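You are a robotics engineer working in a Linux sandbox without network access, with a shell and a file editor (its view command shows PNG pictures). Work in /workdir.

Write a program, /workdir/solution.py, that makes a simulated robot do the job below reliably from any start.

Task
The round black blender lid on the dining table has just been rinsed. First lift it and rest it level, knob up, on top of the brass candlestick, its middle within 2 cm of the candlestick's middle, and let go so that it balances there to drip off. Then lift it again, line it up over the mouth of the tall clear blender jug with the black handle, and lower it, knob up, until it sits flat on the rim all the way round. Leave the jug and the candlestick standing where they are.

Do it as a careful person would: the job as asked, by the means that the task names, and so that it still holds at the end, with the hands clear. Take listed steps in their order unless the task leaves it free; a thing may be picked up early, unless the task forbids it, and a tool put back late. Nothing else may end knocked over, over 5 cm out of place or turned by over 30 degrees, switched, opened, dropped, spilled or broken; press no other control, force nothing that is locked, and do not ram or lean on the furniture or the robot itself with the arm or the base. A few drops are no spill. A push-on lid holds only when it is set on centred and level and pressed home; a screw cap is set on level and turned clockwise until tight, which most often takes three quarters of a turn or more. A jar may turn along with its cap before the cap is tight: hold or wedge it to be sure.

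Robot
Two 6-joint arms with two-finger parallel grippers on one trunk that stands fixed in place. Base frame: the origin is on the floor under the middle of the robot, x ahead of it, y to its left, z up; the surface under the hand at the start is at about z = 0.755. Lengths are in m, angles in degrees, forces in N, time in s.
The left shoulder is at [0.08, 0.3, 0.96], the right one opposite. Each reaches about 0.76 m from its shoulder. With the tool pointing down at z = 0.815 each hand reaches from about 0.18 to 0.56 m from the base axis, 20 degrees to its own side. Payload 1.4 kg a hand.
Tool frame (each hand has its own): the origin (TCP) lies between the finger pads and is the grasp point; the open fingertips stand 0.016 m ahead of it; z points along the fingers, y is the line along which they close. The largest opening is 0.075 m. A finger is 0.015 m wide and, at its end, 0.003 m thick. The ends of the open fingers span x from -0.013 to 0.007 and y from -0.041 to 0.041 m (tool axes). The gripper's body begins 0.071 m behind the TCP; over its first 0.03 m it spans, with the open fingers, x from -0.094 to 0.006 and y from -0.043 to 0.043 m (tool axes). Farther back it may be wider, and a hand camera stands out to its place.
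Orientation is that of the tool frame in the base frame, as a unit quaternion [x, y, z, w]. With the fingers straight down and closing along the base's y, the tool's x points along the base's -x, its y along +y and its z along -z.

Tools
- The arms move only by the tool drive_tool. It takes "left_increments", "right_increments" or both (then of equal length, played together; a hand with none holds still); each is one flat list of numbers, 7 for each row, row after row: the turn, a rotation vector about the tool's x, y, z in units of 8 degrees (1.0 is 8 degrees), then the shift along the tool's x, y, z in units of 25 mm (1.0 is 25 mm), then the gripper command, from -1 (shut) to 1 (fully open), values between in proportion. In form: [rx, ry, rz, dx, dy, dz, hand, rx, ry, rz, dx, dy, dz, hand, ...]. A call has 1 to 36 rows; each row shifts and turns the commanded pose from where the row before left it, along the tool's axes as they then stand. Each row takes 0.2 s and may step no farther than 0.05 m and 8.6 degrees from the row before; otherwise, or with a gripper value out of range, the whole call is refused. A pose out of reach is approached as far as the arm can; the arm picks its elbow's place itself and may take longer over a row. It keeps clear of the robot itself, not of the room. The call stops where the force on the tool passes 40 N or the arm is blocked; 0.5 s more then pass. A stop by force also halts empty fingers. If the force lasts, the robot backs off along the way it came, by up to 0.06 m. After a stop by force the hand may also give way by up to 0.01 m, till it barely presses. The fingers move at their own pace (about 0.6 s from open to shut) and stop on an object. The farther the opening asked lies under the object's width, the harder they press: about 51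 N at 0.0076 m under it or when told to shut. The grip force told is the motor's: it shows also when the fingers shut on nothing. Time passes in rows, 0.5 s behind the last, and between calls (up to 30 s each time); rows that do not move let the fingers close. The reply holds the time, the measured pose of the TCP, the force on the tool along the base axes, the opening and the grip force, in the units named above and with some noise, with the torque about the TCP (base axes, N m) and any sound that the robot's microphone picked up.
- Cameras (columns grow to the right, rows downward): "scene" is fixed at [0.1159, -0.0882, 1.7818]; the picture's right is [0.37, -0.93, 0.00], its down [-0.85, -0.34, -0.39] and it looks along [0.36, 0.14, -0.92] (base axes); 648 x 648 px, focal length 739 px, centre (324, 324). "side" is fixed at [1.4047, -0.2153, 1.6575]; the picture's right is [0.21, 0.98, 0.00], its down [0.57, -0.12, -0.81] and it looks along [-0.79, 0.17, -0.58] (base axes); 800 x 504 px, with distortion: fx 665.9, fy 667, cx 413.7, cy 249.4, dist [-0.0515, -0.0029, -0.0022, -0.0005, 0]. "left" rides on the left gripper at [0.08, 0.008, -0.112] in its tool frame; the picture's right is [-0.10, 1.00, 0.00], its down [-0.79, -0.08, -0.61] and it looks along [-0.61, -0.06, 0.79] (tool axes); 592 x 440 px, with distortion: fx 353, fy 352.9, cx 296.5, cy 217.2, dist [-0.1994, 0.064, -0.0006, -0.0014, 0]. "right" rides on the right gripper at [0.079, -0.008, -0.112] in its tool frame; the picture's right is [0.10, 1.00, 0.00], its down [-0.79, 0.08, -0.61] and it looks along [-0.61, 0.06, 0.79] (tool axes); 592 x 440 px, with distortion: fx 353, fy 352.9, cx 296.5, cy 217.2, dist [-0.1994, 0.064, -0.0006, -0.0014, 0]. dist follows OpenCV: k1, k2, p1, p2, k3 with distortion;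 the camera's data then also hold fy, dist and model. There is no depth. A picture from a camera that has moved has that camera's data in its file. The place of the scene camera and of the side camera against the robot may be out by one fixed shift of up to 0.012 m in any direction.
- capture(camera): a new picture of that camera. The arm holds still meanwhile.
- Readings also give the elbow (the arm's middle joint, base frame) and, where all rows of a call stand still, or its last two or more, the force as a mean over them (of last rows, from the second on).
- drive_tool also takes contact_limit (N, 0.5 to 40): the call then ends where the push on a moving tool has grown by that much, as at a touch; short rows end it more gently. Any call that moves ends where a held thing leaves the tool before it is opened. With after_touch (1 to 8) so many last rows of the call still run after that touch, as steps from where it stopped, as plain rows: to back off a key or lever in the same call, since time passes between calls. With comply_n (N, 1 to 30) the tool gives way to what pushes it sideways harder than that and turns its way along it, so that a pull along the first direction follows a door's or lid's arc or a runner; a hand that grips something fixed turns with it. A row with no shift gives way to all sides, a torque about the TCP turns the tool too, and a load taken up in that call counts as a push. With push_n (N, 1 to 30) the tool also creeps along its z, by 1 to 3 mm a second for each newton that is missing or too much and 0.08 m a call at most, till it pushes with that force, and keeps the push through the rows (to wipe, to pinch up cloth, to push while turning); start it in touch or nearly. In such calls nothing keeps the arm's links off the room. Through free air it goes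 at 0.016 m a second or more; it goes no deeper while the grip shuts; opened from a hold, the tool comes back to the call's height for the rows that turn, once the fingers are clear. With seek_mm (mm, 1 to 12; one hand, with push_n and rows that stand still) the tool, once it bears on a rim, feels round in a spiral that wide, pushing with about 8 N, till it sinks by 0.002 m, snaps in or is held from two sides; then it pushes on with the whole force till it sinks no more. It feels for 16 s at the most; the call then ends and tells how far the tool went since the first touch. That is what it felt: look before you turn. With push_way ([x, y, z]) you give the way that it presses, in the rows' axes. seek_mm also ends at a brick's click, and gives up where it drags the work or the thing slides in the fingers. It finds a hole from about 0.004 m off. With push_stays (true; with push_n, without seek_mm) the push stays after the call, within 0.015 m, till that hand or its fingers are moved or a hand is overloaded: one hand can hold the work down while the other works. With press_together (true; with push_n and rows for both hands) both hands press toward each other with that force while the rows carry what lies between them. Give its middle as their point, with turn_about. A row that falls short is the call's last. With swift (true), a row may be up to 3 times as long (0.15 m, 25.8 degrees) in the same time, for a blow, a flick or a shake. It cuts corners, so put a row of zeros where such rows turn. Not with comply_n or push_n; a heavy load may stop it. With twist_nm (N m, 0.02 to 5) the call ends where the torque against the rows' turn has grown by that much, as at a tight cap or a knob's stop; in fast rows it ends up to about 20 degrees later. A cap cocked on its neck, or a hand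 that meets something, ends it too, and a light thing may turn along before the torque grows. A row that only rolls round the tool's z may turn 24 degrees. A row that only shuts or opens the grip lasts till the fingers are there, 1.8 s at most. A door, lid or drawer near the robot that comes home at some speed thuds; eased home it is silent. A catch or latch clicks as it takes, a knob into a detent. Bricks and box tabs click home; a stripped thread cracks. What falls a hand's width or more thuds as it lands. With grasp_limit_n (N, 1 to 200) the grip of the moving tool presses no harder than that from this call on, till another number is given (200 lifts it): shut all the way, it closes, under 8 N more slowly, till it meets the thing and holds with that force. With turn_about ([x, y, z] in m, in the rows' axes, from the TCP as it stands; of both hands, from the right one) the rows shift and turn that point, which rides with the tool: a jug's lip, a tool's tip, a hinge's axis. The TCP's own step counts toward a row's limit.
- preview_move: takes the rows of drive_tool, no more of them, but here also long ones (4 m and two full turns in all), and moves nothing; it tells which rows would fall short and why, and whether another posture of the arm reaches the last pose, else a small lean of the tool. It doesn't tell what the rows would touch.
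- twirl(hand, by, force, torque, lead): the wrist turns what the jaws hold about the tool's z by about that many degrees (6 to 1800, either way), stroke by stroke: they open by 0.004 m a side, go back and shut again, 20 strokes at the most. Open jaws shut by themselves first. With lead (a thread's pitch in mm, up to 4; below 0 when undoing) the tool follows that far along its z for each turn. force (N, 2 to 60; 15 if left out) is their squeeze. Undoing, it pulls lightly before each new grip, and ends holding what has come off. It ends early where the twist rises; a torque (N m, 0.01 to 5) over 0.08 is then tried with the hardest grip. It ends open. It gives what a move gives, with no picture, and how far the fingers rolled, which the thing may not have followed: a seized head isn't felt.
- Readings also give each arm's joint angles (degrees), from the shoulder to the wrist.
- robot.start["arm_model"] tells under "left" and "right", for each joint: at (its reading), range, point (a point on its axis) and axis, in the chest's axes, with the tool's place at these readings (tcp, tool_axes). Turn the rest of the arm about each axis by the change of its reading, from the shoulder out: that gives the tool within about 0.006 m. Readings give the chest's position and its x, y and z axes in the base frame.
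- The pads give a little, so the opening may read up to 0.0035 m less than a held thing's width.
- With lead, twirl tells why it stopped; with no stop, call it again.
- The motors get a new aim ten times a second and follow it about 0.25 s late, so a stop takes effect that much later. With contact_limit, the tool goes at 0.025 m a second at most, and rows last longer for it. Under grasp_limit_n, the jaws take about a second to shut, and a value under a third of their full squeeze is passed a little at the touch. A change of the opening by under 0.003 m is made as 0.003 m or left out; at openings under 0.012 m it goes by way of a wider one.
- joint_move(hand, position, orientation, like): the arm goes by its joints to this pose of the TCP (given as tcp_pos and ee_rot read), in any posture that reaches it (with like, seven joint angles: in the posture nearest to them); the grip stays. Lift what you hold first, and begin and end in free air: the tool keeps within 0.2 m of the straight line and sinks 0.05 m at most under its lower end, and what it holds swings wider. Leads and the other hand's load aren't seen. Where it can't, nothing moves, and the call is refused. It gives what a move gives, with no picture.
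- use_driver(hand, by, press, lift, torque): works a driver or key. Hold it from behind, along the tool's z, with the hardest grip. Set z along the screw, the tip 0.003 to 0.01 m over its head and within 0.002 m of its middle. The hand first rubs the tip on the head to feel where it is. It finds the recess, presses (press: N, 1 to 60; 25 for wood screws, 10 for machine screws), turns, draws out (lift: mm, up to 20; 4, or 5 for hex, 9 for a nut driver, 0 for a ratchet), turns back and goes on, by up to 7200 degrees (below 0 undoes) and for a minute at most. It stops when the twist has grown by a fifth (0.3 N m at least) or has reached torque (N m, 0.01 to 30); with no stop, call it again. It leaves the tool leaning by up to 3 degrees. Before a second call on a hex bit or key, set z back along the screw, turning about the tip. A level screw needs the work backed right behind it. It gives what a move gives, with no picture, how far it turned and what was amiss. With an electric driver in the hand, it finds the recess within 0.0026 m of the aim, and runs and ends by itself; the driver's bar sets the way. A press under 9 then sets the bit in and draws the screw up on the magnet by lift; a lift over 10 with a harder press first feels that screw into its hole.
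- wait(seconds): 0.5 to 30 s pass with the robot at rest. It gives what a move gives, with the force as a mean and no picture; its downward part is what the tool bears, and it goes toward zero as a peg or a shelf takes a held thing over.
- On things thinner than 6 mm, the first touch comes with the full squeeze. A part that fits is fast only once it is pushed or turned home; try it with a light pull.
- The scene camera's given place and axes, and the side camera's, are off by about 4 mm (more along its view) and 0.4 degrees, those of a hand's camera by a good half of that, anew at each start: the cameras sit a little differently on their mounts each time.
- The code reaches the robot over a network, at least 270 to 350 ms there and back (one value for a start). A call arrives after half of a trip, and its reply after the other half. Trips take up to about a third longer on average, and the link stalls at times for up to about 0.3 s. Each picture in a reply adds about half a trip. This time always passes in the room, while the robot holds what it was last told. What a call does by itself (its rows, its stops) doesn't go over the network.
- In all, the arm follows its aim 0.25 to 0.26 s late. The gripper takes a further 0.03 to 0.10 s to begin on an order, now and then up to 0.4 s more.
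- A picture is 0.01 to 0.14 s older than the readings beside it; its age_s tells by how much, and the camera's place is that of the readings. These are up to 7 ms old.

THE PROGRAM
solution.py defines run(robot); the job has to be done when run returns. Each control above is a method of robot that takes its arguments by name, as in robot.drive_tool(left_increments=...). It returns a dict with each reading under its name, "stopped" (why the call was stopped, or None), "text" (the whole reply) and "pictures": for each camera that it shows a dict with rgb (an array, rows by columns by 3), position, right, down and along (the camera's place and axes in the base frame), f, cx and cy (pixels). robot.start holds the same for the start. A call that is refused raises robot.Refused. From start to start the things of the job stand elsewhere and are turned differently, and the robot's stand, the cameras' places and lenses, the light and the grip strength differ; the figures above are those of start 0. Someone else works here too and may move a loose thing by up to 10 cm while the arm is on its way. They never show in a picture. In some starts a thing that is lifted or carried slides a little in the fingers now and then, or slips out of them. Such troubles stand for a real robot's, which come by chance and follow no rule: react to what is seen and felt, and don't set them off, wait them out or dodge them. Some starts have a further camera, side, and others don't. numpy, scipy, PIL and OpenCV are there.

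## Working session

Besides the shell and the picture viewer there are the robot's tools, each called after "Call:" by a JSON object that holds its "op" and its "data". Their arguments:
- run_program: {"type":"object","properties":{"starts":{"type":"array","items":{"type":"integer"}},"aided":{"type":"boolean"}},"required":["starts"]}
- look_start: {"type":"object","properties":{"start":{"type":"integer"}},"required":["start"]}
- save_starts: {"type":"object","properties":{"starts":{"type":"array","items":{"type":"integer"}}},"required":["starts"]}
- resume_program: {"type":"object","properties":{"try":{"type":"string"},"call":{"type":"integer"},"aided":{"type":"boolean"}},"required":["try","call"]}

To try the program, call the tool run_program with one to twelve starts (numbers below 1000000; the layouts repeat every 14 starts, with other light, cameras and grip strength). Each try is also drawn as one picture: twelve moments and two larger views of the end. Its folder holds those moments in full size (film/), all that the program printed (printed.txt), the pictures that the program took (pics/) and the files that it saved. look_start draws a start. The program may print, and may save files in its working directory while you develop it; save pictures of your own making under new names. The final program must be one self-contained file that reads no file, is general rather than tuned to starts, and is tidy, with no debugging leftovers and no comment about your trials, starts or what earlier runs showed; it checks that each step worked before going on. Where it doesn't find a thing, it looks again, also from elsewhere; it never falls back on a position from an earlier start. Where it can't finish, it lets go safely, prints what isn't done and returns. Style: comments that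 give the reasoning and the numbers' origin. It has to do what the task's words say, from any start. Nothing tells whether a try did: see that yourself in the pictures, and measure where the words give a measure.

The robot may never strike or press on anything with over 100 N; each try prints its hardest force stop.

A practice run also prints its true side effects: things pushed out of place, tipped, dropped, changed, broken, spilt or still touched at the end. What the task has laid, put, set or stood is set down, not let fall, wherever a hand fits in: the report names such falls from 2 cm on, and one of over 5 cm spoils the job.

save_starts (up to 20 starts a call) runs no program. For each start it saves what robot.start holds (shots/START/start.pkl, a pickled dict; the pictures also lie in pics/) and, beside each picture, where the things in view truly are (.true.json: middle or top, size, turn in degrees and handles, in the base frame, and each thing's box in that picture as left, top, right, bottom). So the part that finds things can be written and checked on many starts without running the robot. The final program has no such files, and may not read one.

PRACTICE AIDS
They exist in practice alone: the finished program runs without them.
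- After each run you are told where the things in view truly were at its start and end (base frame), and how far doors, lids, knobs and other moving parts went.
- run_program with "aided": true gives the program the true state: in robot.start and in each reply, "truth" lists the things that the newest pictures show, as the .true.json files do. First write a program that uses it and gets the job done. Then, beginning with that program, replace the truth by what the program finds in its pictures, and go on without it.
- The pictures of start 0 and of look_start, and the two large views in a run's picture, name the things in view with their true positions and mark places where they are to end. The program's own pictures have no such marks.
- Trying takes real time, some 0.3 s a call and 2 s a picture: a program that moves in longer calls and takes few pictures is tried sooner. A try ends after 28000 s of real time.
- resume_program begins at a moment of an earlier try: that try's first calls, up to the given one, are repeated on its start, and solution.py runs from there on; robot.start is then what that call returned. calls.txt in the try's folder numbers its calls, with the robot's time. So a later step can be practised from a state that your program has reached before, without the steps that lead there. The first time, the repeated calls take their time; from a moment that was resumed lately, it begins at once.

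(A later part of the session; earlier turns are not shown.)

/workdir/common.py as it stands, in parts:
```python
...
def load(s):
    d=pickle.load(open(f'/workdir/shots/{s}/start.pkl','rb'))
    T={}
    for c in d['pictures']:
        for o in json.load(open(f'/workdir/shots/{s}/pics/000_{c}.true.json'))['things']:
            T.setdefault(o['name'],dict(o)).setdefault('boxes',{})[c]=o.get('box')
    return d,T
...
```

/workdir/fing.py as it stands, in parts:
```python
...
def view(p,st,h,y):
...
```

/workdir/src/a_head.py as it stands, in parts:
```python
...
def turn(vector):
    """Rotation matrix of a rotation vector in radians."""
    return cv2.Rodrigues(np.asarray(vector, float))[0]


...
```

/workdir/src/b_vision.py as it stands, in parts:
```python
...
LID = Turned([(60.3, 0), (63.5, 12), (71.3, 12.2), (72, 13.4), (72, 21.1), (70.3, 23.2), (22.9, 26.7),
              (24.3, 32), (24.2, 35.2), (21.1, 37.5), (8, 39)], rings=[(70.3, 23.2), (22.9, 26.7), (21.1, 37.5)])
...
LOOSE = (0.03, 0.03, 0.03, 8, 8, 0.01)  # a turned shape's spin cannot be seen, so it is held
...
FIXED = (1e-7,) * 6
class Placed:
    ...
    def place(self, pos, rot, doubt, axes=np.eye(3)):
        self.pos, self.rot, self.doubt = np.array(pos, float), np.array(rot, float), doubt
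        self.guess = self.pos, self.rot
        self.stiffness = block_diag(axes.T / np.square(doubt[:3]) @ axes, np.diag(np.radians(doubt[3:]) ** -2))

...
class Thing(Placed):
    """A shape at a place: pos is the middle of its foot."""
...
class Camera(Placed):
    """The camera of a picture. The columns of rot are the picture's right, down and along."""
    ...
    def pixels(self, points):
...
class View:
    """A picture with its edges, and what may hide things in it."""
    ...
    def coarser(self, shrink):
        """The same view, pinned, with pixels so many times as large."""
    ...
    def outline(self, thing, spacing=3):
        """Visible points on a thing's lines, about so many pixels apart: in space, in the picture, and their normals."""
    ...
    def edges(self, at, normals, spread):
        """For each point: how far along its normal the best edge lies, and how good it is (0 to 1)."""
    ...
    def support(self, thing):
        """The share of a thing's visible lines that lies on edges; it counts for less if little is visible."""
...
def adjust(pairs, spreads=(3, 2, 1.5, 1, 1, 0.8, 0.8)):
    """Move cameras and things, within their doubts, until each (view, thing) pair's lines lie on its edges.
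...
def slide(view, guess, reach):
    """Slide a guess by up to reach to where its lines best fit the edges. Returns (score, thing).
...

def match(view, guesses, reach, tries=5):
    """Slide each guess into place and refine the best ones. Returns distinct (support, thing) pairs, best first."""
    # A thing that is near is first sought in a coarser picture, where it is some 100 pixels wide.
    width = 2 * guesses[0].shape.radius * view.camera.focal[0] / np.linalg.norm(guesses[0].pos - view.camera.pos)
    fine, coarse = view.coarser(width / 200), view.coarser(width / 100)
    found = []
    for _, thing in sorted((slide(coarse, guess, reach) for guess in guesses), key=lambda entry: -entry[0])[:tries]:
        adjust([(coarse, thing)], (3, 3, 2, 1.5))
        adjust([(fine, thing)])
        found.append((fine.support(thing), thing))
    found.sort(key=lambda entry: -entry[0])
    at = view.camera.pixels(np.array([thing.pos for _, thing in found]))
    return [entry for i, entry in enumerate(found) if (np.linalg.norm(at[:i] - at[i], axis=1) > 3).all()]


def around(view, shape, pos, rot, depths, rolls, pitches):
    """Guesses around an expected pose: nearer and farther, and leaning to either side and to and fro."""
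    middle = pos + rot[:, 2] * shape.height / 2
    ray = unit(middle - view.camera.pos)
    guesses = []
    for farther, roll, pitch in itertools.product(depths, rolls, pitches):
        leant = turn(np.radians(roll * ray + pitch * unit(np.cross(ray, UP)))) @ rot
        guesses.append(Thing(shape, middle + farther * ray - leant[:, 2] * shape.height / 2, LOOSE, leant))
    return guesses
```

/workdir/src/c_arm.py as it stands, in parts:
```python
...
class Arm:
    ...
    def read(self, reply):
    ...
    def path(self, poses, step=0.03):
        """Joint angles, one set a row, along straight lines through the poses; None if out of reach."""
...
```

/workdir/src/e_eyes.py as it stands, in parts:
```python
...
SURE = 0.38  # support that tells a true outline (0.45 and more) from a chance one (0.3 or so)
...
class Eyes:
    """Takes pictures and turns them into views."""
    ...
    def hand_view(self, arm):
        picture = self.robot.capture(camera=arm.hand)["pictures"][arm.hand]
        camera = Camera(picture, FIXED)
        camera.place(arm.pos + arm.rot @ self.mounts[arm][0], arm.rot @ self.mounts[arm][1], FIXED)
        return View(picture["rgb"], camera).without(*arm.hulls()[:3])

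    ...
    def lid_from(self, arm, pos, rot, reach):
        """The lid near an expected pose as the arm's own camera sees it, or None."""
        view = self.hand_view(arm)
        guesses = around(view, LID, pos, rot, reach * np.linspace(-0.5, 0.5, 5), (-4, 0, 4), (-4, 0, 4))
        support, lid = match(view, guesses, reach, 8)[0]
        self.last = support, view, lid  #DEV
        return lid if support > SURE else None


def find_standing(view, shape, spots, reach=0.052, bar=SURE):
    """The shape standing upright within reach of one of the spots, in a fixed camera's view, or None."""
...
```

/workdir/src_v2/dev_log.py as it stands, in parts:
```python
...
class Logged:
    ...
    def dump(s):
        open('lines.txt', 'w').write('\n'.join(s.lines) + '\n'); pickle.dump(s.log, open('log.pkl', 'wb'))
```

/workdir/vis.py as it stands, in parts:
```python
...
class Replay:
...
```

View /workdir/m0.png

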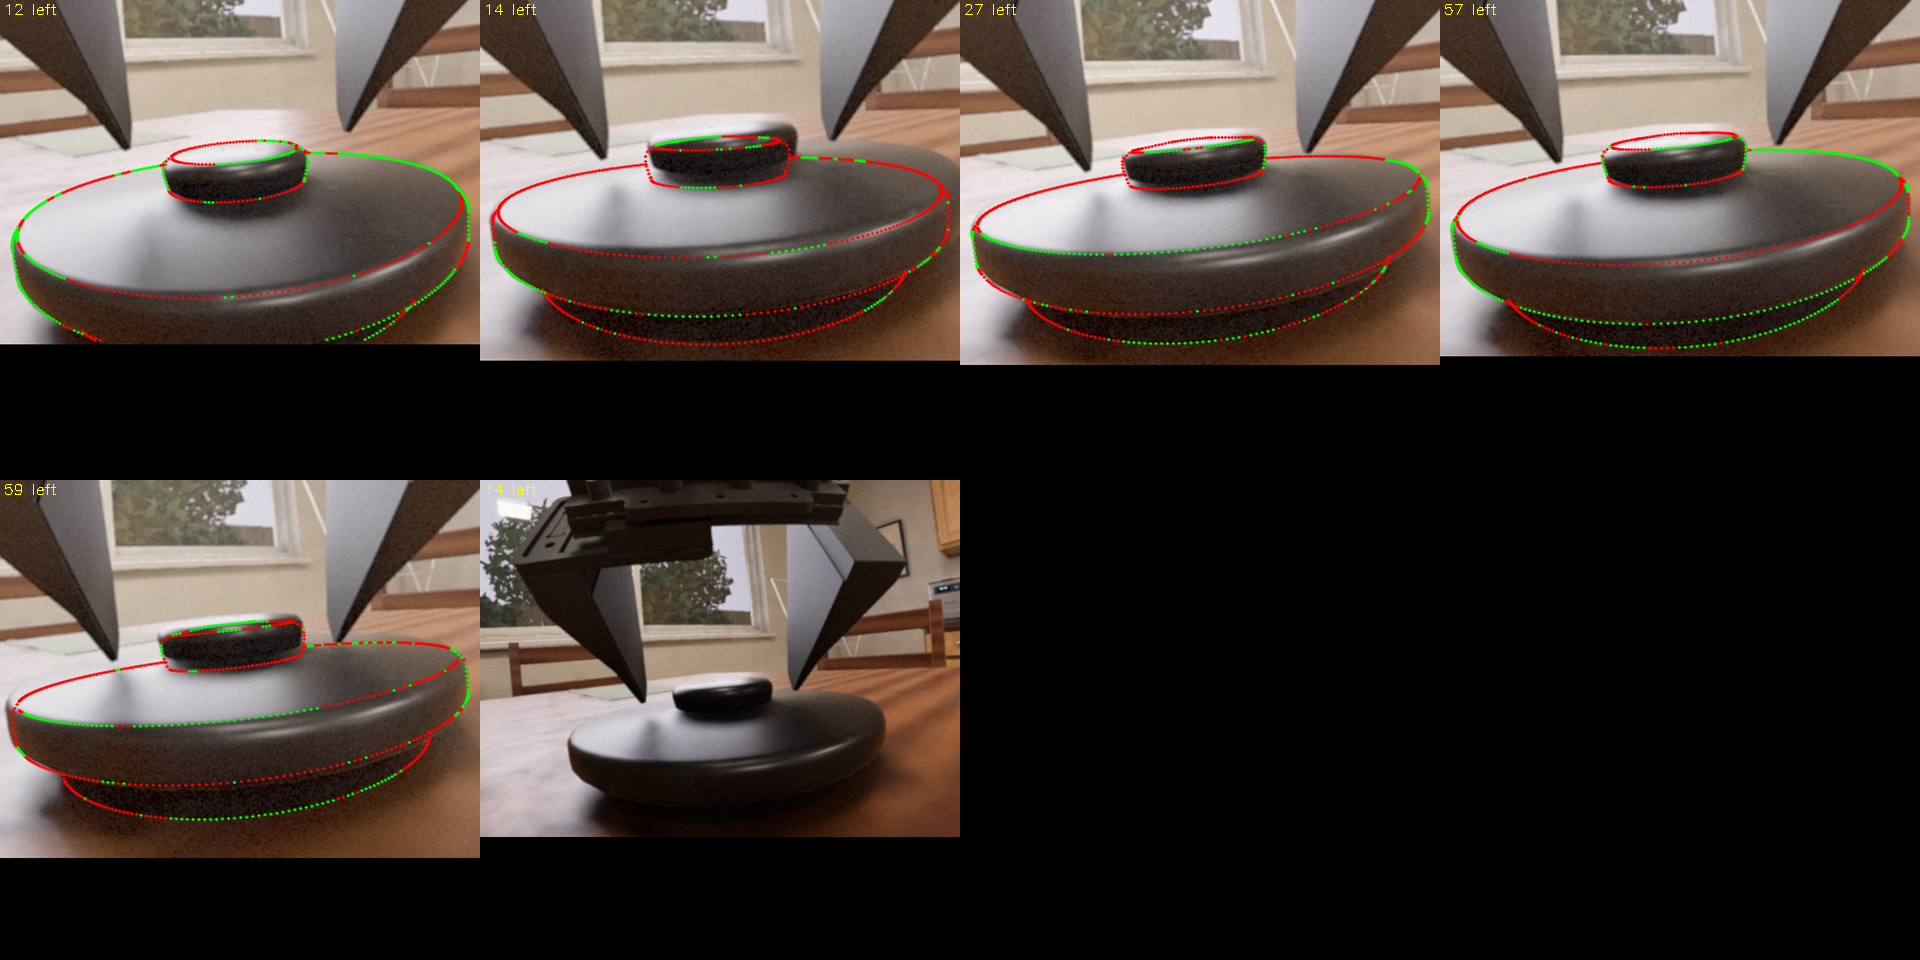

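```bash
cd /workdir && cat > t30.py <<'EOF'
# own-camera pictures of all runs with a reference fit from a wide search
from vis import *
import os,sys,re
rng=np.random.default_rng(0); out=[]
runs=[r for r in sorted(os.listdir('runs')) if r[:3]>='008' and os.path.exists(f'runs/{r}/log.pkl')]
for run in runs[int(sys.argv[1])::2]:
    R=Replay(run); n=0
    for k,(t,r) in enumerate(R.L):
        if 'fit' not in r or len(r['fit'][0][1])!=1: continue
        h=list(r['pictures'])[0]
        if h not in R.arms: continue
        for a in R.arms.values(): a.read(r['state'])
        R.pics=r['pictures']; arm=R.arms[h]; v=R.eyes.hand_view(arm); _,p,q=r['fit'][0][1][0]
        fine=v.coarser(2*LID.radius*v.camera.focal[0]/np.linalg.norm(p-v.camera.pos)/200)
        s0=fine.support(Thing(LID,p,LOOSE,q)); best=(s0,Thing(LID,p,LOOSE,q))
        for i in range(10 if s0>.55 else 40):
            b=best[1] if i%2 else Thing(LID,p,LOOSE,q)
            T=Thing(LID,b.pos+rng.normal(0,.003,3),LOOSE,turn(np.radians(rng.normal(0,2,3)))@b.rot); adjust([(fine,T)]); s=fine.support(T)
            if s>best[0]: best=s,T
        out.append(dict(run=run,k=k,rgb=r['pictures'][h]['rgb'],pic={a:b for a,b in r['pictures'][h].items() if a!='rgb'},cam=(v.camera.pos,v.camera.rot),covered=np.packbits(v.covered),s0=s0,s=best[0],pos=best[1].pos,rot=best[1].rot,p0=p,q0=q,width=arm.width,tool=(arm.pos,arm.rot)))
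        d=out[-1]
        if d['s']-s0>.03 or d['s']<.47: print(run,k,'%.2f -> %.2f'%(s0,d['s']),(d['pos']-p)*1000,'%.1f'%np.degrees(np.arccos(min(1,d['rot'][:,2]@q[:,2]))),arm.width,flush=True)
pickle.dump(out,open('own%s.pkl'%sys.argv[1],'wb')); print(len(out))
EOF
export OMP_NUM_THREADS=1; time (python t30.py 0 > o0.txt & python t30.py 1 > o1.txt; wait); cat o0.txt o1.txt
```

```text
008_start1 8 0.13 -> 0.14 [-0.99  3.21  1.01] 5.0 0.075
008_start1 58 0.46 -> 0.46 [0. 0. 0.] 0.0 0.075
008_start3 45 0.45 -> 0.56 [-2.44  3.21 -0.2 ] 1.7 0.075
009_start2 6 0.44 -> 0.45 [-0.48 -0.59  0.5 ] 0.4 0.075
009_start2 20 0.45 -> 0.55 [0.17 0.24 0.39] 0.1 0.051
009_start2 54 0.44 -> 0.60 [ 0.55  0.61 -0.38] 0.2 0.051
009_start8 20 0.49 -> 0.58 [-0.05  0.26  0.38] 0.1 0.0503
009_start8 54 0.54 -> 0.63 [0.18 0.18 0.31] 0.0 0.0492
009_start8 196 0.42 -> 0.59 [ 0.46  1.32 -0.19] 0.1 0.0496
011_start5 16 0.24 -> 0.31 [  4.24   7.17 -13.4 ] 7.3 0.0409
011_start5 39 0.39 -> 0.54 [-0.54  0.61  0.53] 0.1 0.0493
011_start5 73 0.49 -> 0.68 [-0.09  0.99  1.42] 0.9 0.0508
011_start7 42 0.52 -> 0.58 [-0.36  0.07 -0.11] 0.1 0.051
011_start7 76 0.55 -> 0.59 [ 0.19  0.4  -0.11] 0.0 0.0494
011_start9 20 0.47 -> 0.57 [-0.08  0.51  0.27] 0.1 0.051
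011_start9 42 0.45 -> 0.45 [ 0.01  0.02 -0.02] 0.1 0.075
011_start9 54 0.52 -> 0.67 [0.13 0.69 0.71] 0.7 0.0504
011_start9 67 0.56 -> 0.62 [-1.04 -0.71  2.1 ] 1.6 0.0495
012_start11 6 0.19 -> 0.21 [18.56  3.48 -2.62] 1.4 0.0749
012_start11 13 0.45 -> 0.48 [ 0.37  0.13 -0.01] 0.5 0.0749
012_start11 29 0.26 -> 0.47 [-1.02 -0.06 -0.62] 0.1 0.0496
012_start11 55 0.46 -> 0.46 [-0.01  0.01  0.04] 0.0 0.0746
012_start11 63 0.50 -> 0.60 [0.28 0.3  0.22] 0.0 0.0499
012_start13 10 0.45 -> 0.46 [-0.04 -0.05  0.06] 0.0 0.075
012_start13 12 0.44 -> 0.44 [0. 0. 0.] 0.0 0.075
012_start13 14 0.43 -> 0.43 [-0.04  0.01 -0.04] 0.1 0.075
012_start13 22 0.51 -> 0.56 [0.07 0.15 0.33] 0.2 0.0499
012_start13 52 0.46 -> 0.46 [0. 0. 0.] 0.0 0.075
012_start13 62 0.51 -> 0.57 [0.17 0.11 0.31] 0.0 0.0499
012_start15 8 0.19 -> 0.23 [-0.29 -0.67 -1.7 ] 2.1 0.075
012_start15 52 0.43 -> 0.56 [0.56 0.21 0.52] 0.0 0.0492
012_start15 88 0.49 -> 0.58 [ 0.16 -0.41  0.3 ] 0.2 0.0507
157
008_start2 6 0.44 -> 0.45 [ 0.25 -0.15 -0.14] 0.5 0.075
008_start2 41 0.46 -> 0.54 [0.63 0.   0.22] 0.2 0.051
008_start2 54 0.42 -> 0.44 [-0.17 -0.51  0.37] 0.5 0.075
008_start2 58 0.47 -> 0.47 [0. 0. 0.] 0.0 0.075
008_start2 86 0.42 -> 0.53 [-0.08 -0.81  0.9 ] 0.2 0.051
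008_start2 99 0.44 -> 0.45 [ 0.19 -0.01 -0.09] 0.1 0.075
008_start2 131 0.49 -> 0.54 [-0.08  0.46 -0.45] 0.1 0.051
008_start2 144 0.43 -> 0.44 [-0.06 -0.28  0.13] 0.3 0.075
008_start2 150 0.46 -> 0.46 [-0.27 -0.38  0.22] 0.2 0.075
008_start2 152 0.46 -> 0.47 [-0.3  -0.27  0.25] 0.3 0.075
008_start2 154 0.46 -> 0.47 [-0.3  -0.27  0.28] 0.4 0.075
008_start2 156 0.45 -> 0.46 [-0.1  -0.12  0.18] 0.3 0.075
008_start2 158 0.46 -> 0.47 [-0.05 -0.13  0.07] 0.0 0.075
008_start2 160 0.46 -> 0.47 [-0.14 -0.17  0.19] 0.2 0.075
008_start2 189 0.30 -> 0.55 [0.77 0.12 0.82] 0.2 0.051
008_start2 202 0.43 -> 0.44 [ 0.22 -0.29 -0.23] 0.9 0.075
008_start2 206 0.39 -> 0.47 [ 0.6  -0.26  0.67] 0.8 0.075
008_start2 208 0.46 -> 0.46 [-0.13 -0.16  0.2 ] 0.3 0.075
008_start2 247 0.44 -> 0.44 [0. 0. 0.] 0.0 0.075
008_start2 253 0.46 -> 0.47 [-0.08 -0.24  0.18] 0.1 0.075
008_start2 291 0.12 -> 0.54 [-0.61 -1.03 -2.54] 0.2 0.051
008_start2 304 0.43 -> 0.44 [ 0.88  0.28 -0.67] 0.8 0.075
008_start2 310 0.42 -> 0.47 [ 0.29 -0.09  0.29] 0.3 0.075
008_start2 347 0.23 -> 0.54 [0.84 0.14 1.1 ] 0.1 0.051
008_start2 360 0.43 -> 0.44 [ 0.14 -0.13 -0.07] 0.4 0.075
008_start2 362 0.46 -> 0.50 [ 1.18  0.31 -0.66] 0.9 0.075
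008_start2 364 0.46 -> 0.47 [-0.65  0.06 -0.14] 0.6 0.075
008_start2 366 0.46 -> 0.46 [0. 0. 0.] 0.0 0.075
008_start2 419 0.24 -> 0.54 [0.07 1.28 1.25] 0.4 0.051
008_start2 432 0.41 -> 0.44 [ 1.27  0.23 -0.72] 0.8 0.075
008_start2 436 0.41 -> 0.47 [ 1.06 -0.15  0.35] 0.6 0.075
008_start2 438 0.46 -> 0.47 [-0.13 -0.13  0.27] 0.3 0.075
008_start2 464 0.49 -> 0.54 [0.24 0.38 0.17] 0.1 0.051
008_start2 477 0.44 -> 0.45 [-0.24 -0.37  0.33] 0.3 0.075
008_start2 481 0.40 -> 0.46 [ 0.66 -0.16  0.59] 0.8 0.075
008_start2 483 0.47 -> 0.47 [0. 0. 0.] 0.0 0.075
008_start2 509 0.39 -> 0.55 [0.08 0.43 0.55] 0.0 0.051
008_start2 522 0.45 -> 0.46 [ 0.25 -0.05 -0.1 ] 0.2 0.075
008_start2 526 0.41 -> 0.47 [ 1.3  -0.18  0.06] 0.7 0.075
008_start2 528 0.46 -> 0.47 [ 0.02 -0.01  0.08] 0.1 0.075
008_start2 576 0.44 -> 0.44 [ 0.28 -0.18 -0.23] 0.7 0.075
008_start2 580 0.46 -> 0.46 [ 0.   -0.03 -0.01] 0.1 0.075
008_start2 582 0.41 -> 0.46 [ 0.17 -0.08  0.32] 0.3 0.075
009_start0 16 0.25 -> 0.58 [ 0.01 -5.53 -7.45] 5.4 0.0422
009_start0 39 0.52 -> 0.56 [-0.1   0.21 -0.21] 0.0 0.0496
009_start0 76 0.40 -> 0.56 [-0.36  0.09 -0.6 ] 0.2 0.051
009_start6 12 0.48 -> 0.53 [-0.05 -0.09  0.05] 0.4 0.075
009_start6 14 0.39 -> 0.53 [ 1.03 -0.34 -0.25] 1.2 0.075
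009_start6 22 0.53 -> 0.61 [0.22 0.34 0.26] 0.1 0.0493
009_start6 46 0.48 -> 0.54 [-0.78 -1.01  3.05] 2.1 0.075
009_start6 48 0.53 -> 0.62 [-0.59 -0.59  2.65] 2.0 0.075
009_start6 54 0.53 -> 0.61 [-0.27 -0.73  2.42] 1.8 0.075
009_start6 71 0.48 -> 0.56 [-2.35 -0.96  2.49] 1.6 0.075
009_start6 73 0.47 -> 0.55 [-0.27 -0.31  1.47] 1.1 0.075
009_start6 77 0.53 -> 0.61 [-0.   -0.53  2.45] 2.1 0.075
009_start6 81 0.58 -> 0.63 [ 0.38 -0.41  0.99] 1.0 0.075
009_start6 89 0.46 -> 0.59 [0.2  0.49 1.  ] 0.8 0.0491
011_start4 20 0.50 -> 0.55 [-0.23  0.31 -0.08] 0.0 0.0493
011_start6 8 0.11 -> 0.11 [-11.54  -2.37   4.  ] 2.1 0.075
011_start6 31 0.50 -> 0.61 [-0.18  0.27  0.34] 0.1 0.0508
011_start6 59 0.44 -> 0.44 [-0.13  0.14 -0.  ] 0.2 0.075
011_start6 61 0.45 -> 0.45 [-0.44  0.08  0.19] 0.8 0.075
011_start6 71 0.48 -> 0.62 [-0.67  0.02  0.71] 0.1 0.0508
011_start8 20 0.50 -> 0.56 [0.07 0.44 0.22] 0.1 0.0503
011_start8 60 0.48 -> 0.61 [0.41 0.12 0.48] 0.2 0.0494
012_start10 6 0.45 -> 0.45 [-0.08  0.17  0.09] 0.0 0.0749
012_start10 14 0.33 -> 0.36 [ 0.26 -0.18  0.07] 0.6 0.0749
012_start10 21 0.46 -> 0.46 [0.02 0.03 0.03] 0.1 0.0749
012_start10 27 0.37 -> 0.44 [ 1.02 -0.51  1.31] 2.4 0.0749
012_start10 34 0.46 -> 0.46 [-0.04  0.04  0.06] 0.1 0.0749
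012_start10 42 0.35 -> 0.43 [-5.11  0.43  6.36] 3.3 0.0749
012_start10 49 0.45 -> 0.45 [ 0.07 -0.13 -0.13] 0.1 0.0749
012_start10 57 0.45 -> 0.45 [0.05 0.02 0.08] 0.1 0.0749
012_start10 59 0.37 -> 0.46 [1.49 0.47 3.38] 4.2 0.0749
012_start10 66 0.46 -> 0.46 [-0.07  0.04  0.02] 0.0 0.0749
012_start10 74 0.44 -> 0.45 [ 0.14 -0.09  0.06] 0.3 0.0749
012_start10 86 0.45 -> 0.45 [-0.17  0.25  0.05] 0.1 0.0749
012_start10 90 0.46 -> 0.46 [ 0.19 -0.17 -0.1 ] 0.4 0.0749
012_start10 94 0.36 -> 0.43 [1.02 0.04 4.  ] 4.5 0.0749
012_start10 101 0.45 -> 0.45 [-0.41  0.51  0.24] 0.2 0.0749
012_start10 107 0.33 -> 0.47 [ 0.08  0.09 -0.66] 1.9 0.0749
012_start10 114 0.47 -> 0.47 [-0.11  0.14  0.08] 0.0 0.0749
012_start10 120 0.32 -> 0.48 [ 0.2  -0.91  5.64] 4.3 0.0749
012_start10 127 0.45 -> 0.45 [-0.19  0.31  0.15] 0.1 0.0749
012_start10 131 0.47 -> 0.47 [ 0.15 -0.18 -0.11] 0.4 0.0749
012_start10 133 0.37 -> 0.48 [ 0.8  -0.37  1.14] 2.4 0.0749
012_start10 140 0.44 -> 0.44 [ 0.05 -0.13 -0.07] 0.0 0.0749
012_start10 146 0.47 -> 0.47 [ 0.03 -0.02  0.01] 0.0 0.0749
012_start10 148 0.32 -> 0.46 [ 0.92 -0.23 -0.38] 1.2 0.0749
012_start10 155 0.44 -> 0.44 [-0.08  0.2   0.21] 0.1 0.0749
012_start10 163 0.45 -> 0.45 [-0.08  0.09  0.06] 0.0 0.0749
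012_start10 171 0.50 -> 0.57 [-0.14  0.37 -0.25] 0.0 0.0508
012_start10 204 0.60 -> 0.65 [-0.3   0.38  0.77] 0.5 0.0745
012_start10 206 0.64 -> 0.69 [-0.98 -0.13  1.37] 1.1 0.0745
012_start10 210 0.64 -> 0.70 [-1.13 -0.24  1.5 ] 1.2 0.0508
012_start10 214 0.51 -> 0.69 [-0.37 -0.25  1.22] 0.8 0.0508
012_start12 20 0.53 -> 0.58 [0.36 0.09 0.17] 0.1 0.0496
012_start12 53 0.52 -> 0.59 [-1.14  0.88  2.57] 1.8 0.0508
012_start12 57 0.40 -> 0.66 [-0.15  1.    1.1 ] 0.5 0.0508
293
real	4m19.343s
user	6m9.734s
sys	0m2.373s
```

```bash
cd /workdir && cat > own.py <<'EOF'
from vis import *
D=pickle.load(open('own0.pkl','rb'))+pickle.load(open('own1.pkl','rb'))
D=[d for d in D if d['s']>.4]
# thin out the repeated ones
D=[d for i,d in enumerate(D) if d['run']!='008_start2' or i%4==0]
def view_of(d):
    cam=Camera(d['pic'],FIXED); cam.place(*d['cam'],FIXED); v=View(d['rgb'],cam)
    v.covered=np.unpackbits(d['covered'])[:v.covered.size].reshape(v.covered.shape); return v
def fine_of(d):
    v=view_of(d); return v.coarser(2*LID.radius*v.camera.focal[0]/np.linalg.norm(d['pos']-v.camera.pos)/200)
EOF
cat > t31.py <<'EOF'
from own import *
import collections
print(len(D))
acc=collections.defaultdict(list); cnt=collections.defaultdict(list); off=collections.defaultdict(list)
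prof=LID.profile[1:-1]*1000
cand=[(r,np.interp(r,[22.9,70.3],[26.7,23.2])) for r in (62,64,65,66,67,68,69,70.3)]+[(71,22.4),(71.6,21.7),(72,21.1),(72,19),(72,17),(72,15),(72,13.4),(71.3,12.2),(22.9,26.7),(25,26.5),(27,26.4),(24.3,32),(24.2,35.2),(23,36.1),(22,36.9),(21.1,37.5),(20,37.7),(19,37.8),(18,37.9)]
C=collections.defaultdict(list)
for d in D:
    v=fine_of(d); T=Thing(LID,d['pos'],LOOSE,d['rot']); P,at,n=v.outline(T); o,g=v.edges(at,n,1.0); q=g*np.exp(-.5*(o/.9)**2)
    loc=(P-T.pos)@T.rot; r=np.hypot(loc[:,0],loc[:,1])*1000; z=loc[:,2]*1000; eye=(v.camera.pos-T.pos)@T.rot; fr=(loc[:,:2]@eye[:2])>0.3*np.linalg.norm(eye[:2])*r/1000
    j=np.argmin(np.hypot(r[:,None]-prof[:,0],z[:,None]-prof[:,1]),1); on=np.hypot(r-prof[j,0],z-prof[j,1])<.01
    for key in set(zip(j,on,fr)):
        m=(j==key[0])&(on==key[1])&(fr==key[2]); k=(tuple(prof[key[0]].round(1).tolist()) if key[1] else (0,0),bool(key[2])); acc[k].append(q[m].sum()); cnt[k].append(m.sum())
    a=np.arctan2(eye[1],eye[0])+np.linspace(-1.1,1.1,40)
    for r,z in cand:
        pts=T.pos+np.c_[r*np.cos(a),r*np.sin(a),np.full(40,z)]/1000@T.rot.T; at=v.camera.pixels(pts); t=np.gradient(at,axis=0); t/=np.linalg.norm(t,axis=1)[:,None]
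        ok=(at>4).all(1)&(at<np.array(v.covered.shape[::-1])-5).all(1)
        if ok.sum()>10: o,g=v.edges(at[ok],t[ok,::-1]*[1,-1],1.0); C[(r,round(z,1))].append(np.mean(g*np.exp(-.5*(o/.9)**2)))
for k in sorted(acc): print(k,'n %.1f'%(sum(cnt[k])/len(D)),'q %.2f'%(sum(acc[k])/sum(cnt[k])))
for k in C: print(k,'%.2f'%np.mean(C[k]),np.percentile(C[k],[10,50,90]))
EOF
OMP_NUM_THREADS=1 python t31.py
```

```text
350
((0, 0), False) n 15.2 q 0.58
((0, 0), True) n 12.7 q 0.69
((8.0, 39.0), False) n 1.3 q 0.39
((8.0, 39.0), True) n 0.6 q 0.44
((21.1, 37.5), False) n 30.2 q 0.37
((21.1, 37.5), True) n 26.2 q 0.43
((22.9, 26.7), False) n 3.5 q 0.57
((22.9, 26.7), True) n 28.0 q 0.43
((24.2, 35.2), False) n 6.2 q 0.41
((24.3, 32.0), False) n 1.4 q 0.64
((60.3, 0.0), False) n 0.9 q 0.85
((60.3, 0.0), True) n 30.3 q 0.74
((70.3, 23.2), False) n 92.6 q 0.63
((70.3, 23.2), True) n 74.0 q 0.43
((71.3, 12.2), False) n 0.3 q 0.57
((71.3, 12.2), True) n 38.9 q 0.66
((72.0, 13.4), False) n 0.0 q 0.85
((72.0, 13.4), True) n 17.8 q 0.66
((72.0, 21.1), False) n 9.4 q 0.74
((72.0, 21.1), True) n 10.6 q 0.76
(62, np.float64(23.8)) 0.05 [0.02 0.04 0.08]
(64, np.float64(23.7)) 0.05 [0.02 0.03 0.08]
(65, np.float64(23.6)) 0.06 [0.02 0.03 0.08]
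(66, np.float64(23.5)) 0.07 [0.02 0.04 0.14]
(67, np.float64(23.4)) 0.10 [0.02 0.06 0.23]
(68, np.float64(23.4)) 0.20 [0.03 0.19 0.36]
(69, np.float64(23.3)) 0.31 [0.07 0.3  0.53]
(70.3, np.float64(23.2)) 0.42 [0.24 0.39 0.62]
(71, 22.4) 0.24 [0.12 0.22 0.38]
(71.6, 21.7) 0.32 [0.2  0.33 0.42]
(72, 21.1) 0.31 [0.2  0.3  0.43]
(72, 19) 0.24 [0.07 0.2  0.5 ]
(72, 17) 0.25 [0.09 0.19 0.51]
(72, 15) 0.26 [0.12 0.23 0.46]
(72, 13.4) 0.50 [0.28 0.5  0.72]
(71.3, 12.2) 0.60 [0.47 0.6  0.74]
(22.9, 26.7) 0.41 [0.2  0.37 0.69]
(25, 26.5) 0.11 [0.03 0.09 0.2 ]
(27, 26.4) 0.10 [0.03 0.09 0.2 ]
(24.3, 32) 0.05 [0.01 0.03 0.09]
(24.2, 35.2) 0.23 [0.1  0.23 0.37]
(23, 36.1) 0.31 [0.18 0.27 0.52]
(22, 36.9) 0.40 [0.27 0.37 0.59]
(21.1, 37.5) 0.46 [0.22 0.48 0.65]
(20, 37.7) 0.29 [0.11 0.28 0.45]
(19, 37.8) 0.20 [0.05 0.16 0.44]
(18, 37.9) 0.15 [0.01 0.09 0.43]
```

```bash
cd /workdir && cat > t32.py <<'EOF'
from own import *
import sys
def base(view,pos,rot,reach):
    return match(view,around(view,LID,pos,rot,reach*np.linspace(-.5,.5,5),(-4,0,4),(-4,0,4)),reach,8)[0]
def fine_for(view,pos): return view.coarser(2*LID.radius*view.camera.focal[0]/np.linalg.norm(pos-view.camera.pos)/200)
def polish(fine,best,G):
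    for T in G:
        adjust([(fine,T)]); s=fine.support(T)
        if s>best[0]: best=s,T
    return best
def plus_exp(view,pos,rot,reach):
    return polish(fine_for(view,pos),base(view,pos,rot,reach),[Thing(LID,pos,LOOSE,rot)])
def plus_hop(view,pos,rot,reach):
    b=plus_exp(view,pos,rot,reach); T=b[1]
    return polish(fine_for(view,pos),b,around(view,LID,T.pos,T.rot,(-.003,.003),(-1.5,1.5),(-2.5,2.5)))
def finer(view,pos,rot,reach):
    # slide in the fine view as well
    b=base(view,pos,rot,reach); f=fine_for(view,pos); T=b[1]
    G=around(view,LID,T.pos,T.rot,(-.006,-.003,0,.003,.006),(-2,0,2),(-4,-2,0,2,4))
    S=sorted((slide(f,g,.006) for g in G),key=lambda e:-e[0])[:4]
    return polish(f,b,[t for _,t in S])
V=dict(base=base,plus_exp=plus_exp,plus_hop=plus_hop,finer=finer)
sp,sr,reach=eval(sys.argv[2])
S=[d for d in D if d['s']<.5][::2]+[d for d in D if d['s']>=.5][::8]
for name in sys.argv[1].split(','):
    rng=np.random.default_rng(1); rows=[]; t0=time.time()
    for d in S:
        v=view_of(d); pos=d['pos']+rng.normal(0,sp,3); rot=turn(np.radians(rng.normal(0,sr,3)))@d['rot']
        s,T=V[name](v,pos,rot,reach)
        rows.append((s,s-d['s'],np.linalg.norm(T.pos+.032*T.rot[:,2]-d['pos']-.032*d['rot'][:,2])*1000,np.degrees(np.arccos(min(1,T.rot[:,2]@d['rot'][:,2])))))
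    r=np.array(rows); print(name,sys.argv[2],'n',len(r),'fail',(r[:,0]<SURE).sum(),'worse.03',(r[:,1]<-.03).sum(),'>2mm',(r[:,2]>2).sum(),'>1.5deg',(r[:,3]>1.5).sum(),'max',r[:,2].max().round(1),'min s %.2f'%r[:,0].min(),'%.2fs'%((time.time()-t0)/len(r)),flush=True)
EOF
export OMP_NUM_THREADS=1; time (python t32.py base,plus_exp,plus_hop,finer "(.0015,.7,.018)" > o0.txt & python t32.py base,plus_exp,plus_hop,finer "(.004,2.5,.015)" > o1.txt; wait); cat o0.txt o1.txt
```

```text
base (.0015,.7,.018) n 75 fail 8 worse.03 14 >2mm 6 >1.5deg 11 max 7.3 min s 0.31 0.36s
plus_exp (.0015,.7,.018) n 75 fail 4 worse.03 7 >2mm 2 >1.5deg 5 max 7.3 min s 0.32 0.39s
plus_hop (.0015,.7,.018) n 75 fail 2 worse.03 2 >2mm 2 >1.5deg 2 max 7.3 min s 0.33 0.59s
finer (.0015,.7,.018) n 75 fail 1 worse.03 1 >2mm 2 >1.5deg 2 max 10.0 min s 0.36 0.61s
base (.004,2.5,.015) n 75 fail 5 worse.03 10 >2mm 5 >1.5deg 5 max 8.2 min s 0.31 0.37s
plus_exp (.004,2.5,.015) n 75 fail 4 worse.03 7 >2mm 5 >1.5deg 5 max 8.2 min s 0.33 0.39s
plus_hop (.004,2.5,.015) n 75 fail 4 worse.03 5 >2mm 4 >1.5deg 5 max 8.2 min s 0.33 0.60s
finer (.004,2.5,.015) n 75 fail 0 worse.03 0 >2mm 1 >1.5deg 1 max 2.3 min s 0.43 0.62s
real	2m29.273s
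user	4m53.554s
sys	0m0.705s
```

```bash
cd /workdir && python - <<'EOF'
import re
p='src/b_vision.py'; s=open(p).read()
old=s[s.index('def match('):s.index('def around(')]
new='''def match(view, guesses, reach, tries=5, rough=100):
    """Slide each guess into place and refine the best ones. Returns distinct (support, thing) pairs, best first.

    A thing that is near is sought in a picture shrunk until it is rough pixels wide, and refined at 200.
    """
    width = 2 * guesses[0].shape.radius * view.camera.focal[0] / np.linalg.norm(guesses[0].pos - view.camera.pos)
    fine, coarse = view.coarser(width / 200), view.coarser(width / rough)
    found = []
    for _, thing in sorted((slide(coarse, guess, reach) for guess in guesses), key=lambda entry: -entry[0])[:tries]:
        adjust([(coarse, thing)], (3, 3, 2, 1.5) if rough < 200 else ())
        adjust([(fine, thing)])
        found.append((fine.support(thing), thing))
    found.sort(key=lambda entry: -entry[0])
    at = view.camera.pixels(np.array([thing.pos for _, thing in found]))
    return [entry for i, entry in enumerate(found) if (np.linalg.norm(at[:i] - at[i], axis=1) > 3).all()]


'''
s=s.replace(old,new); open(p,'w').write(s)
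EOF
cat >> t32.py <<'EOF'
EOF
python - <<'EOF'
s=open('/workdir/t32.py').read()
s=s.replace("V=dict(","""def second(view,b,tries=4):
    T=b[1]; G=around(view,LID,T.pos,T.rot,np.linspace(-.006,.006,5),(-2,0,2),range(-4,5,2))
    return max(b,match(view,G,.006,tries,200)[0],key=lambda e:e[0])
def two(view,pos,rot,reach): return second(view,base(view,pos,rot,reach))
def two6(view,pos,rot,reach): return second(view,base(view,pos,rot,reach),6)
def three(view,pos,rot,reach):
    b=base(view,pos,rot,reach)
    for _ in range(3):
        c=second(view,b); better=c[0]>b[0]+.02; b=c
        if not better and b[0]>SURE+.04: break
    return b
def both(view,pos,rot,reach):
    b=base(view,pos,rot,reach)
    G=[g for p,q in((b[1].pos,b[1].rot),(pos,rot)) for g in around(view,LID,p,q,np.linspace(-.006,.006,5),(-2,0,2),range(-4,5,2))]
    return max(b,match(view,G,.006,6,200)[0],key=lambda e:e[0])
V=dict(two=two,two6=two6,three=three,both=both,""")
s=s.replace("[::2]+","[int(sys.argv[3])::2]+")
open('/workdir/t32.py','w').write(s)
EOF
export OMP_NUM_THREADS=1; time (python t32.py two,three,both "(.0015,.7,.018)" 0 > o0.txt & python t32.py two,three,both "(.004,2.5,.015)" 1 > o1.txt; wait); cat o0.txt o1.txt
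```

```text
two (.0015,.7,.018) n 75 fail 1 worse.03 2 >2mm 2 >1.5deg 2 max 10.1 min s 0.37 0.66s
three (.0015,.7,.018) n 75 fail 1 worse.03 1 >2mm 2 >1.5deg 2 max 11.1 min s 0.38 0.74s
both (.0015,.7,.018) n 75 fail 0 worse.03 0 >2mm 1 >1.5deg 1 max 2.3 min s 0.42 0.88s
two (.004,2.5,.015) n 75 fail 0 worse.03 0 >2mm 1 >1.5deg 2 max 2.3 min s 0.41 0.62s
three (.004,2.5,.015) n 75 fail 0 worse.03 0 >2mm 1 >1.5deg 1 max 2.3 min s 0.44 0.69s
both (.004,2.5,.015) n 75 fail 0 worse.03 0 >2mm 1 >1.5deg 1 max 2.3 min s 0.42 0.93s
real	2m52.276s
user	5m37.221s
sys	0m1.049s
```

```bash
cd /workdir && python - <<'EOF'
p='src/e_eyes.py'; s=open(p).read()
old=s[s.index('        guesses = around(view, LID, pos, rot, reach * np.linspace'):s.index('        self.last = support, view, lid  #DEV')]
new='''        guesses = around(view, LID, pos, rot, reach * np.linspace(-0.5, 0.5, 5), (-4, 0, 4), (-4, 0, 4))
        first = match(view, guesses, reach, 8)[0][1]
        # Glare draws edges a few mm inside the rim. Only a second, finer search tells them from the true ones.
        guesses = [guess for pose in ((first.pos, first.rot), (pos, rot))
                   for guess in around(view, LID, *pose, np.linspace(-0.006, 0.006, 5), (-2, 0, 2), range(-4, 5, 2))]
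        support, lid = match(view, [first] + guesses, 0.006, 6, rough=200)[0]
'''
s=s.replace(old,new); open(p,'w').write(s)
s=open('t32.py').read()
s=s.replace("V=dict(","""class E:
    def hand_view(s,v): return v
def real(view,pos,rot,reach):
    e=E(); Eyes.lid_from(e,view,pos,rot,reach); return e.last[0],e.last[2]
V=dict(real=real,""")
open('t32.py','w').write(s)
EOF
export OMP_NUM_THREADS=1; time ( (python t32.py real "(.0015,.7,.018)" 0; python t32.py real "(.0015,.7,.018)" 1) > o0.txt & (python t32.py real "(.004,2.5,.015)" 0; python t32.py real "(.012,2.5,.05)" 1) > o1.txt; wait); cat o0.txt o1.txt
```

```text
real (.0015,.7,.018) n 75 fail 1 worse.03 1 >2mm 2 >1.5deg 2 max 10.1 min s 0.36 0.85s
real (.0015,.7,.018) n 75 fail 0 worse.03 0 >2mm 1 >1.5deg 1 max 2.3 min s 0.44 0.88s
real (.004,2.5,.015) n 75 fail 0 worse.03 0 >2mm 1 >1.5deg 1 max 2.2 min s 0.43 0.84s
real (.012,2.5,.05) n 75 fail 3 worse.03 3 >2mm 4 >1.5deg 3 max 12.7 min s 0.24 0.95s
real	2m15.322s
user	4m23.091s
sys	0m1.178s
```

```bash
cd /workdir && python - <<'EOF'
p='src/e_eyes.py'; s=open(p).read()
old=s[s.index('        first = match(view, guesses, reach, 8)[0][1]'):s.index('        self.last = support, view, lid  #DEV')]
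new='''        support, lid = match(view, guesses, reach, 8)[0]
        # Glare draws edges a few mm inside the rim. Only a second, finer search tells them from the true ones.
        guesses = [guess for pose in ((lid.pos, lid.rot), (pos, rot))
                   for guess in around(view, LID, *pose, np.linspace(-0.006, 0.006, 5), (-2, 0, 2), range(-4, 5, 2))]
        support, lid = max((support, lid), match(view, guesses, 0.006, 6, rough=200)[0], key=lambda fit: fit[0])
'''
s=s.replace(old,new); open(p,'w').write(s)
s=open('t32.py').read()
s=s.replace("for name in sys.argv[1]","if reach>.03: S=[d for d in D if np.linalg.norm(d['pos']-d['tool'][0])>.1]\nfor name in sys.argv[1]")
s=s.replace("    r=np.array(rows);","        if s<SURE or rows[-1][2]>3: print('  ',d['run'],d['k'],np.round(rows[-1],2),(pos-d['pos'])*1000)\n    r=np.array(rows);")
open('t32.py','w').write(s)
EOF
export OMP_NUM_THREADS=1; time ( (python t32.py real "(.0015,.7,.018)" 0; python t32.py real "(.006,4,.015)" 1) > o0.txt & (python t32.py real "(.012,2.5,.05)" 1;python t32.py real "(.008,3.5,.05)" 1) > o1.txt; wait); cat o0.txt o1.txt
```

```text
real (.0015,.7,.018) n 75 fail 0 worse.03 0 >2mm 1 >1.5deg 1 max 2.3 min s 0.42 0.84s
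real (.006,4,.015) n 75 fail 0 worse.03 0 >2mm 1 >1.5deg 1 max 2.3 min s 0.44 0.85s
   012_start10 86 [ 0.31 -0.14 14.4   3.19] [ -7.51   4.   -29.49]
real (.012,2.5,.05) n 56 fail 1 worse.03 1 >2mm 1 >1.5deg 1 max 14.4 min s 0.31 0.97s
real (.008,3.5,.05) n 56 fail 0 worse.03 0 >2mm 0 >1.5deg 0 max 0.7 min s 0.44 1.00s
real	2m7.911s
user	3m56.562s
sys	0m1.114s
```

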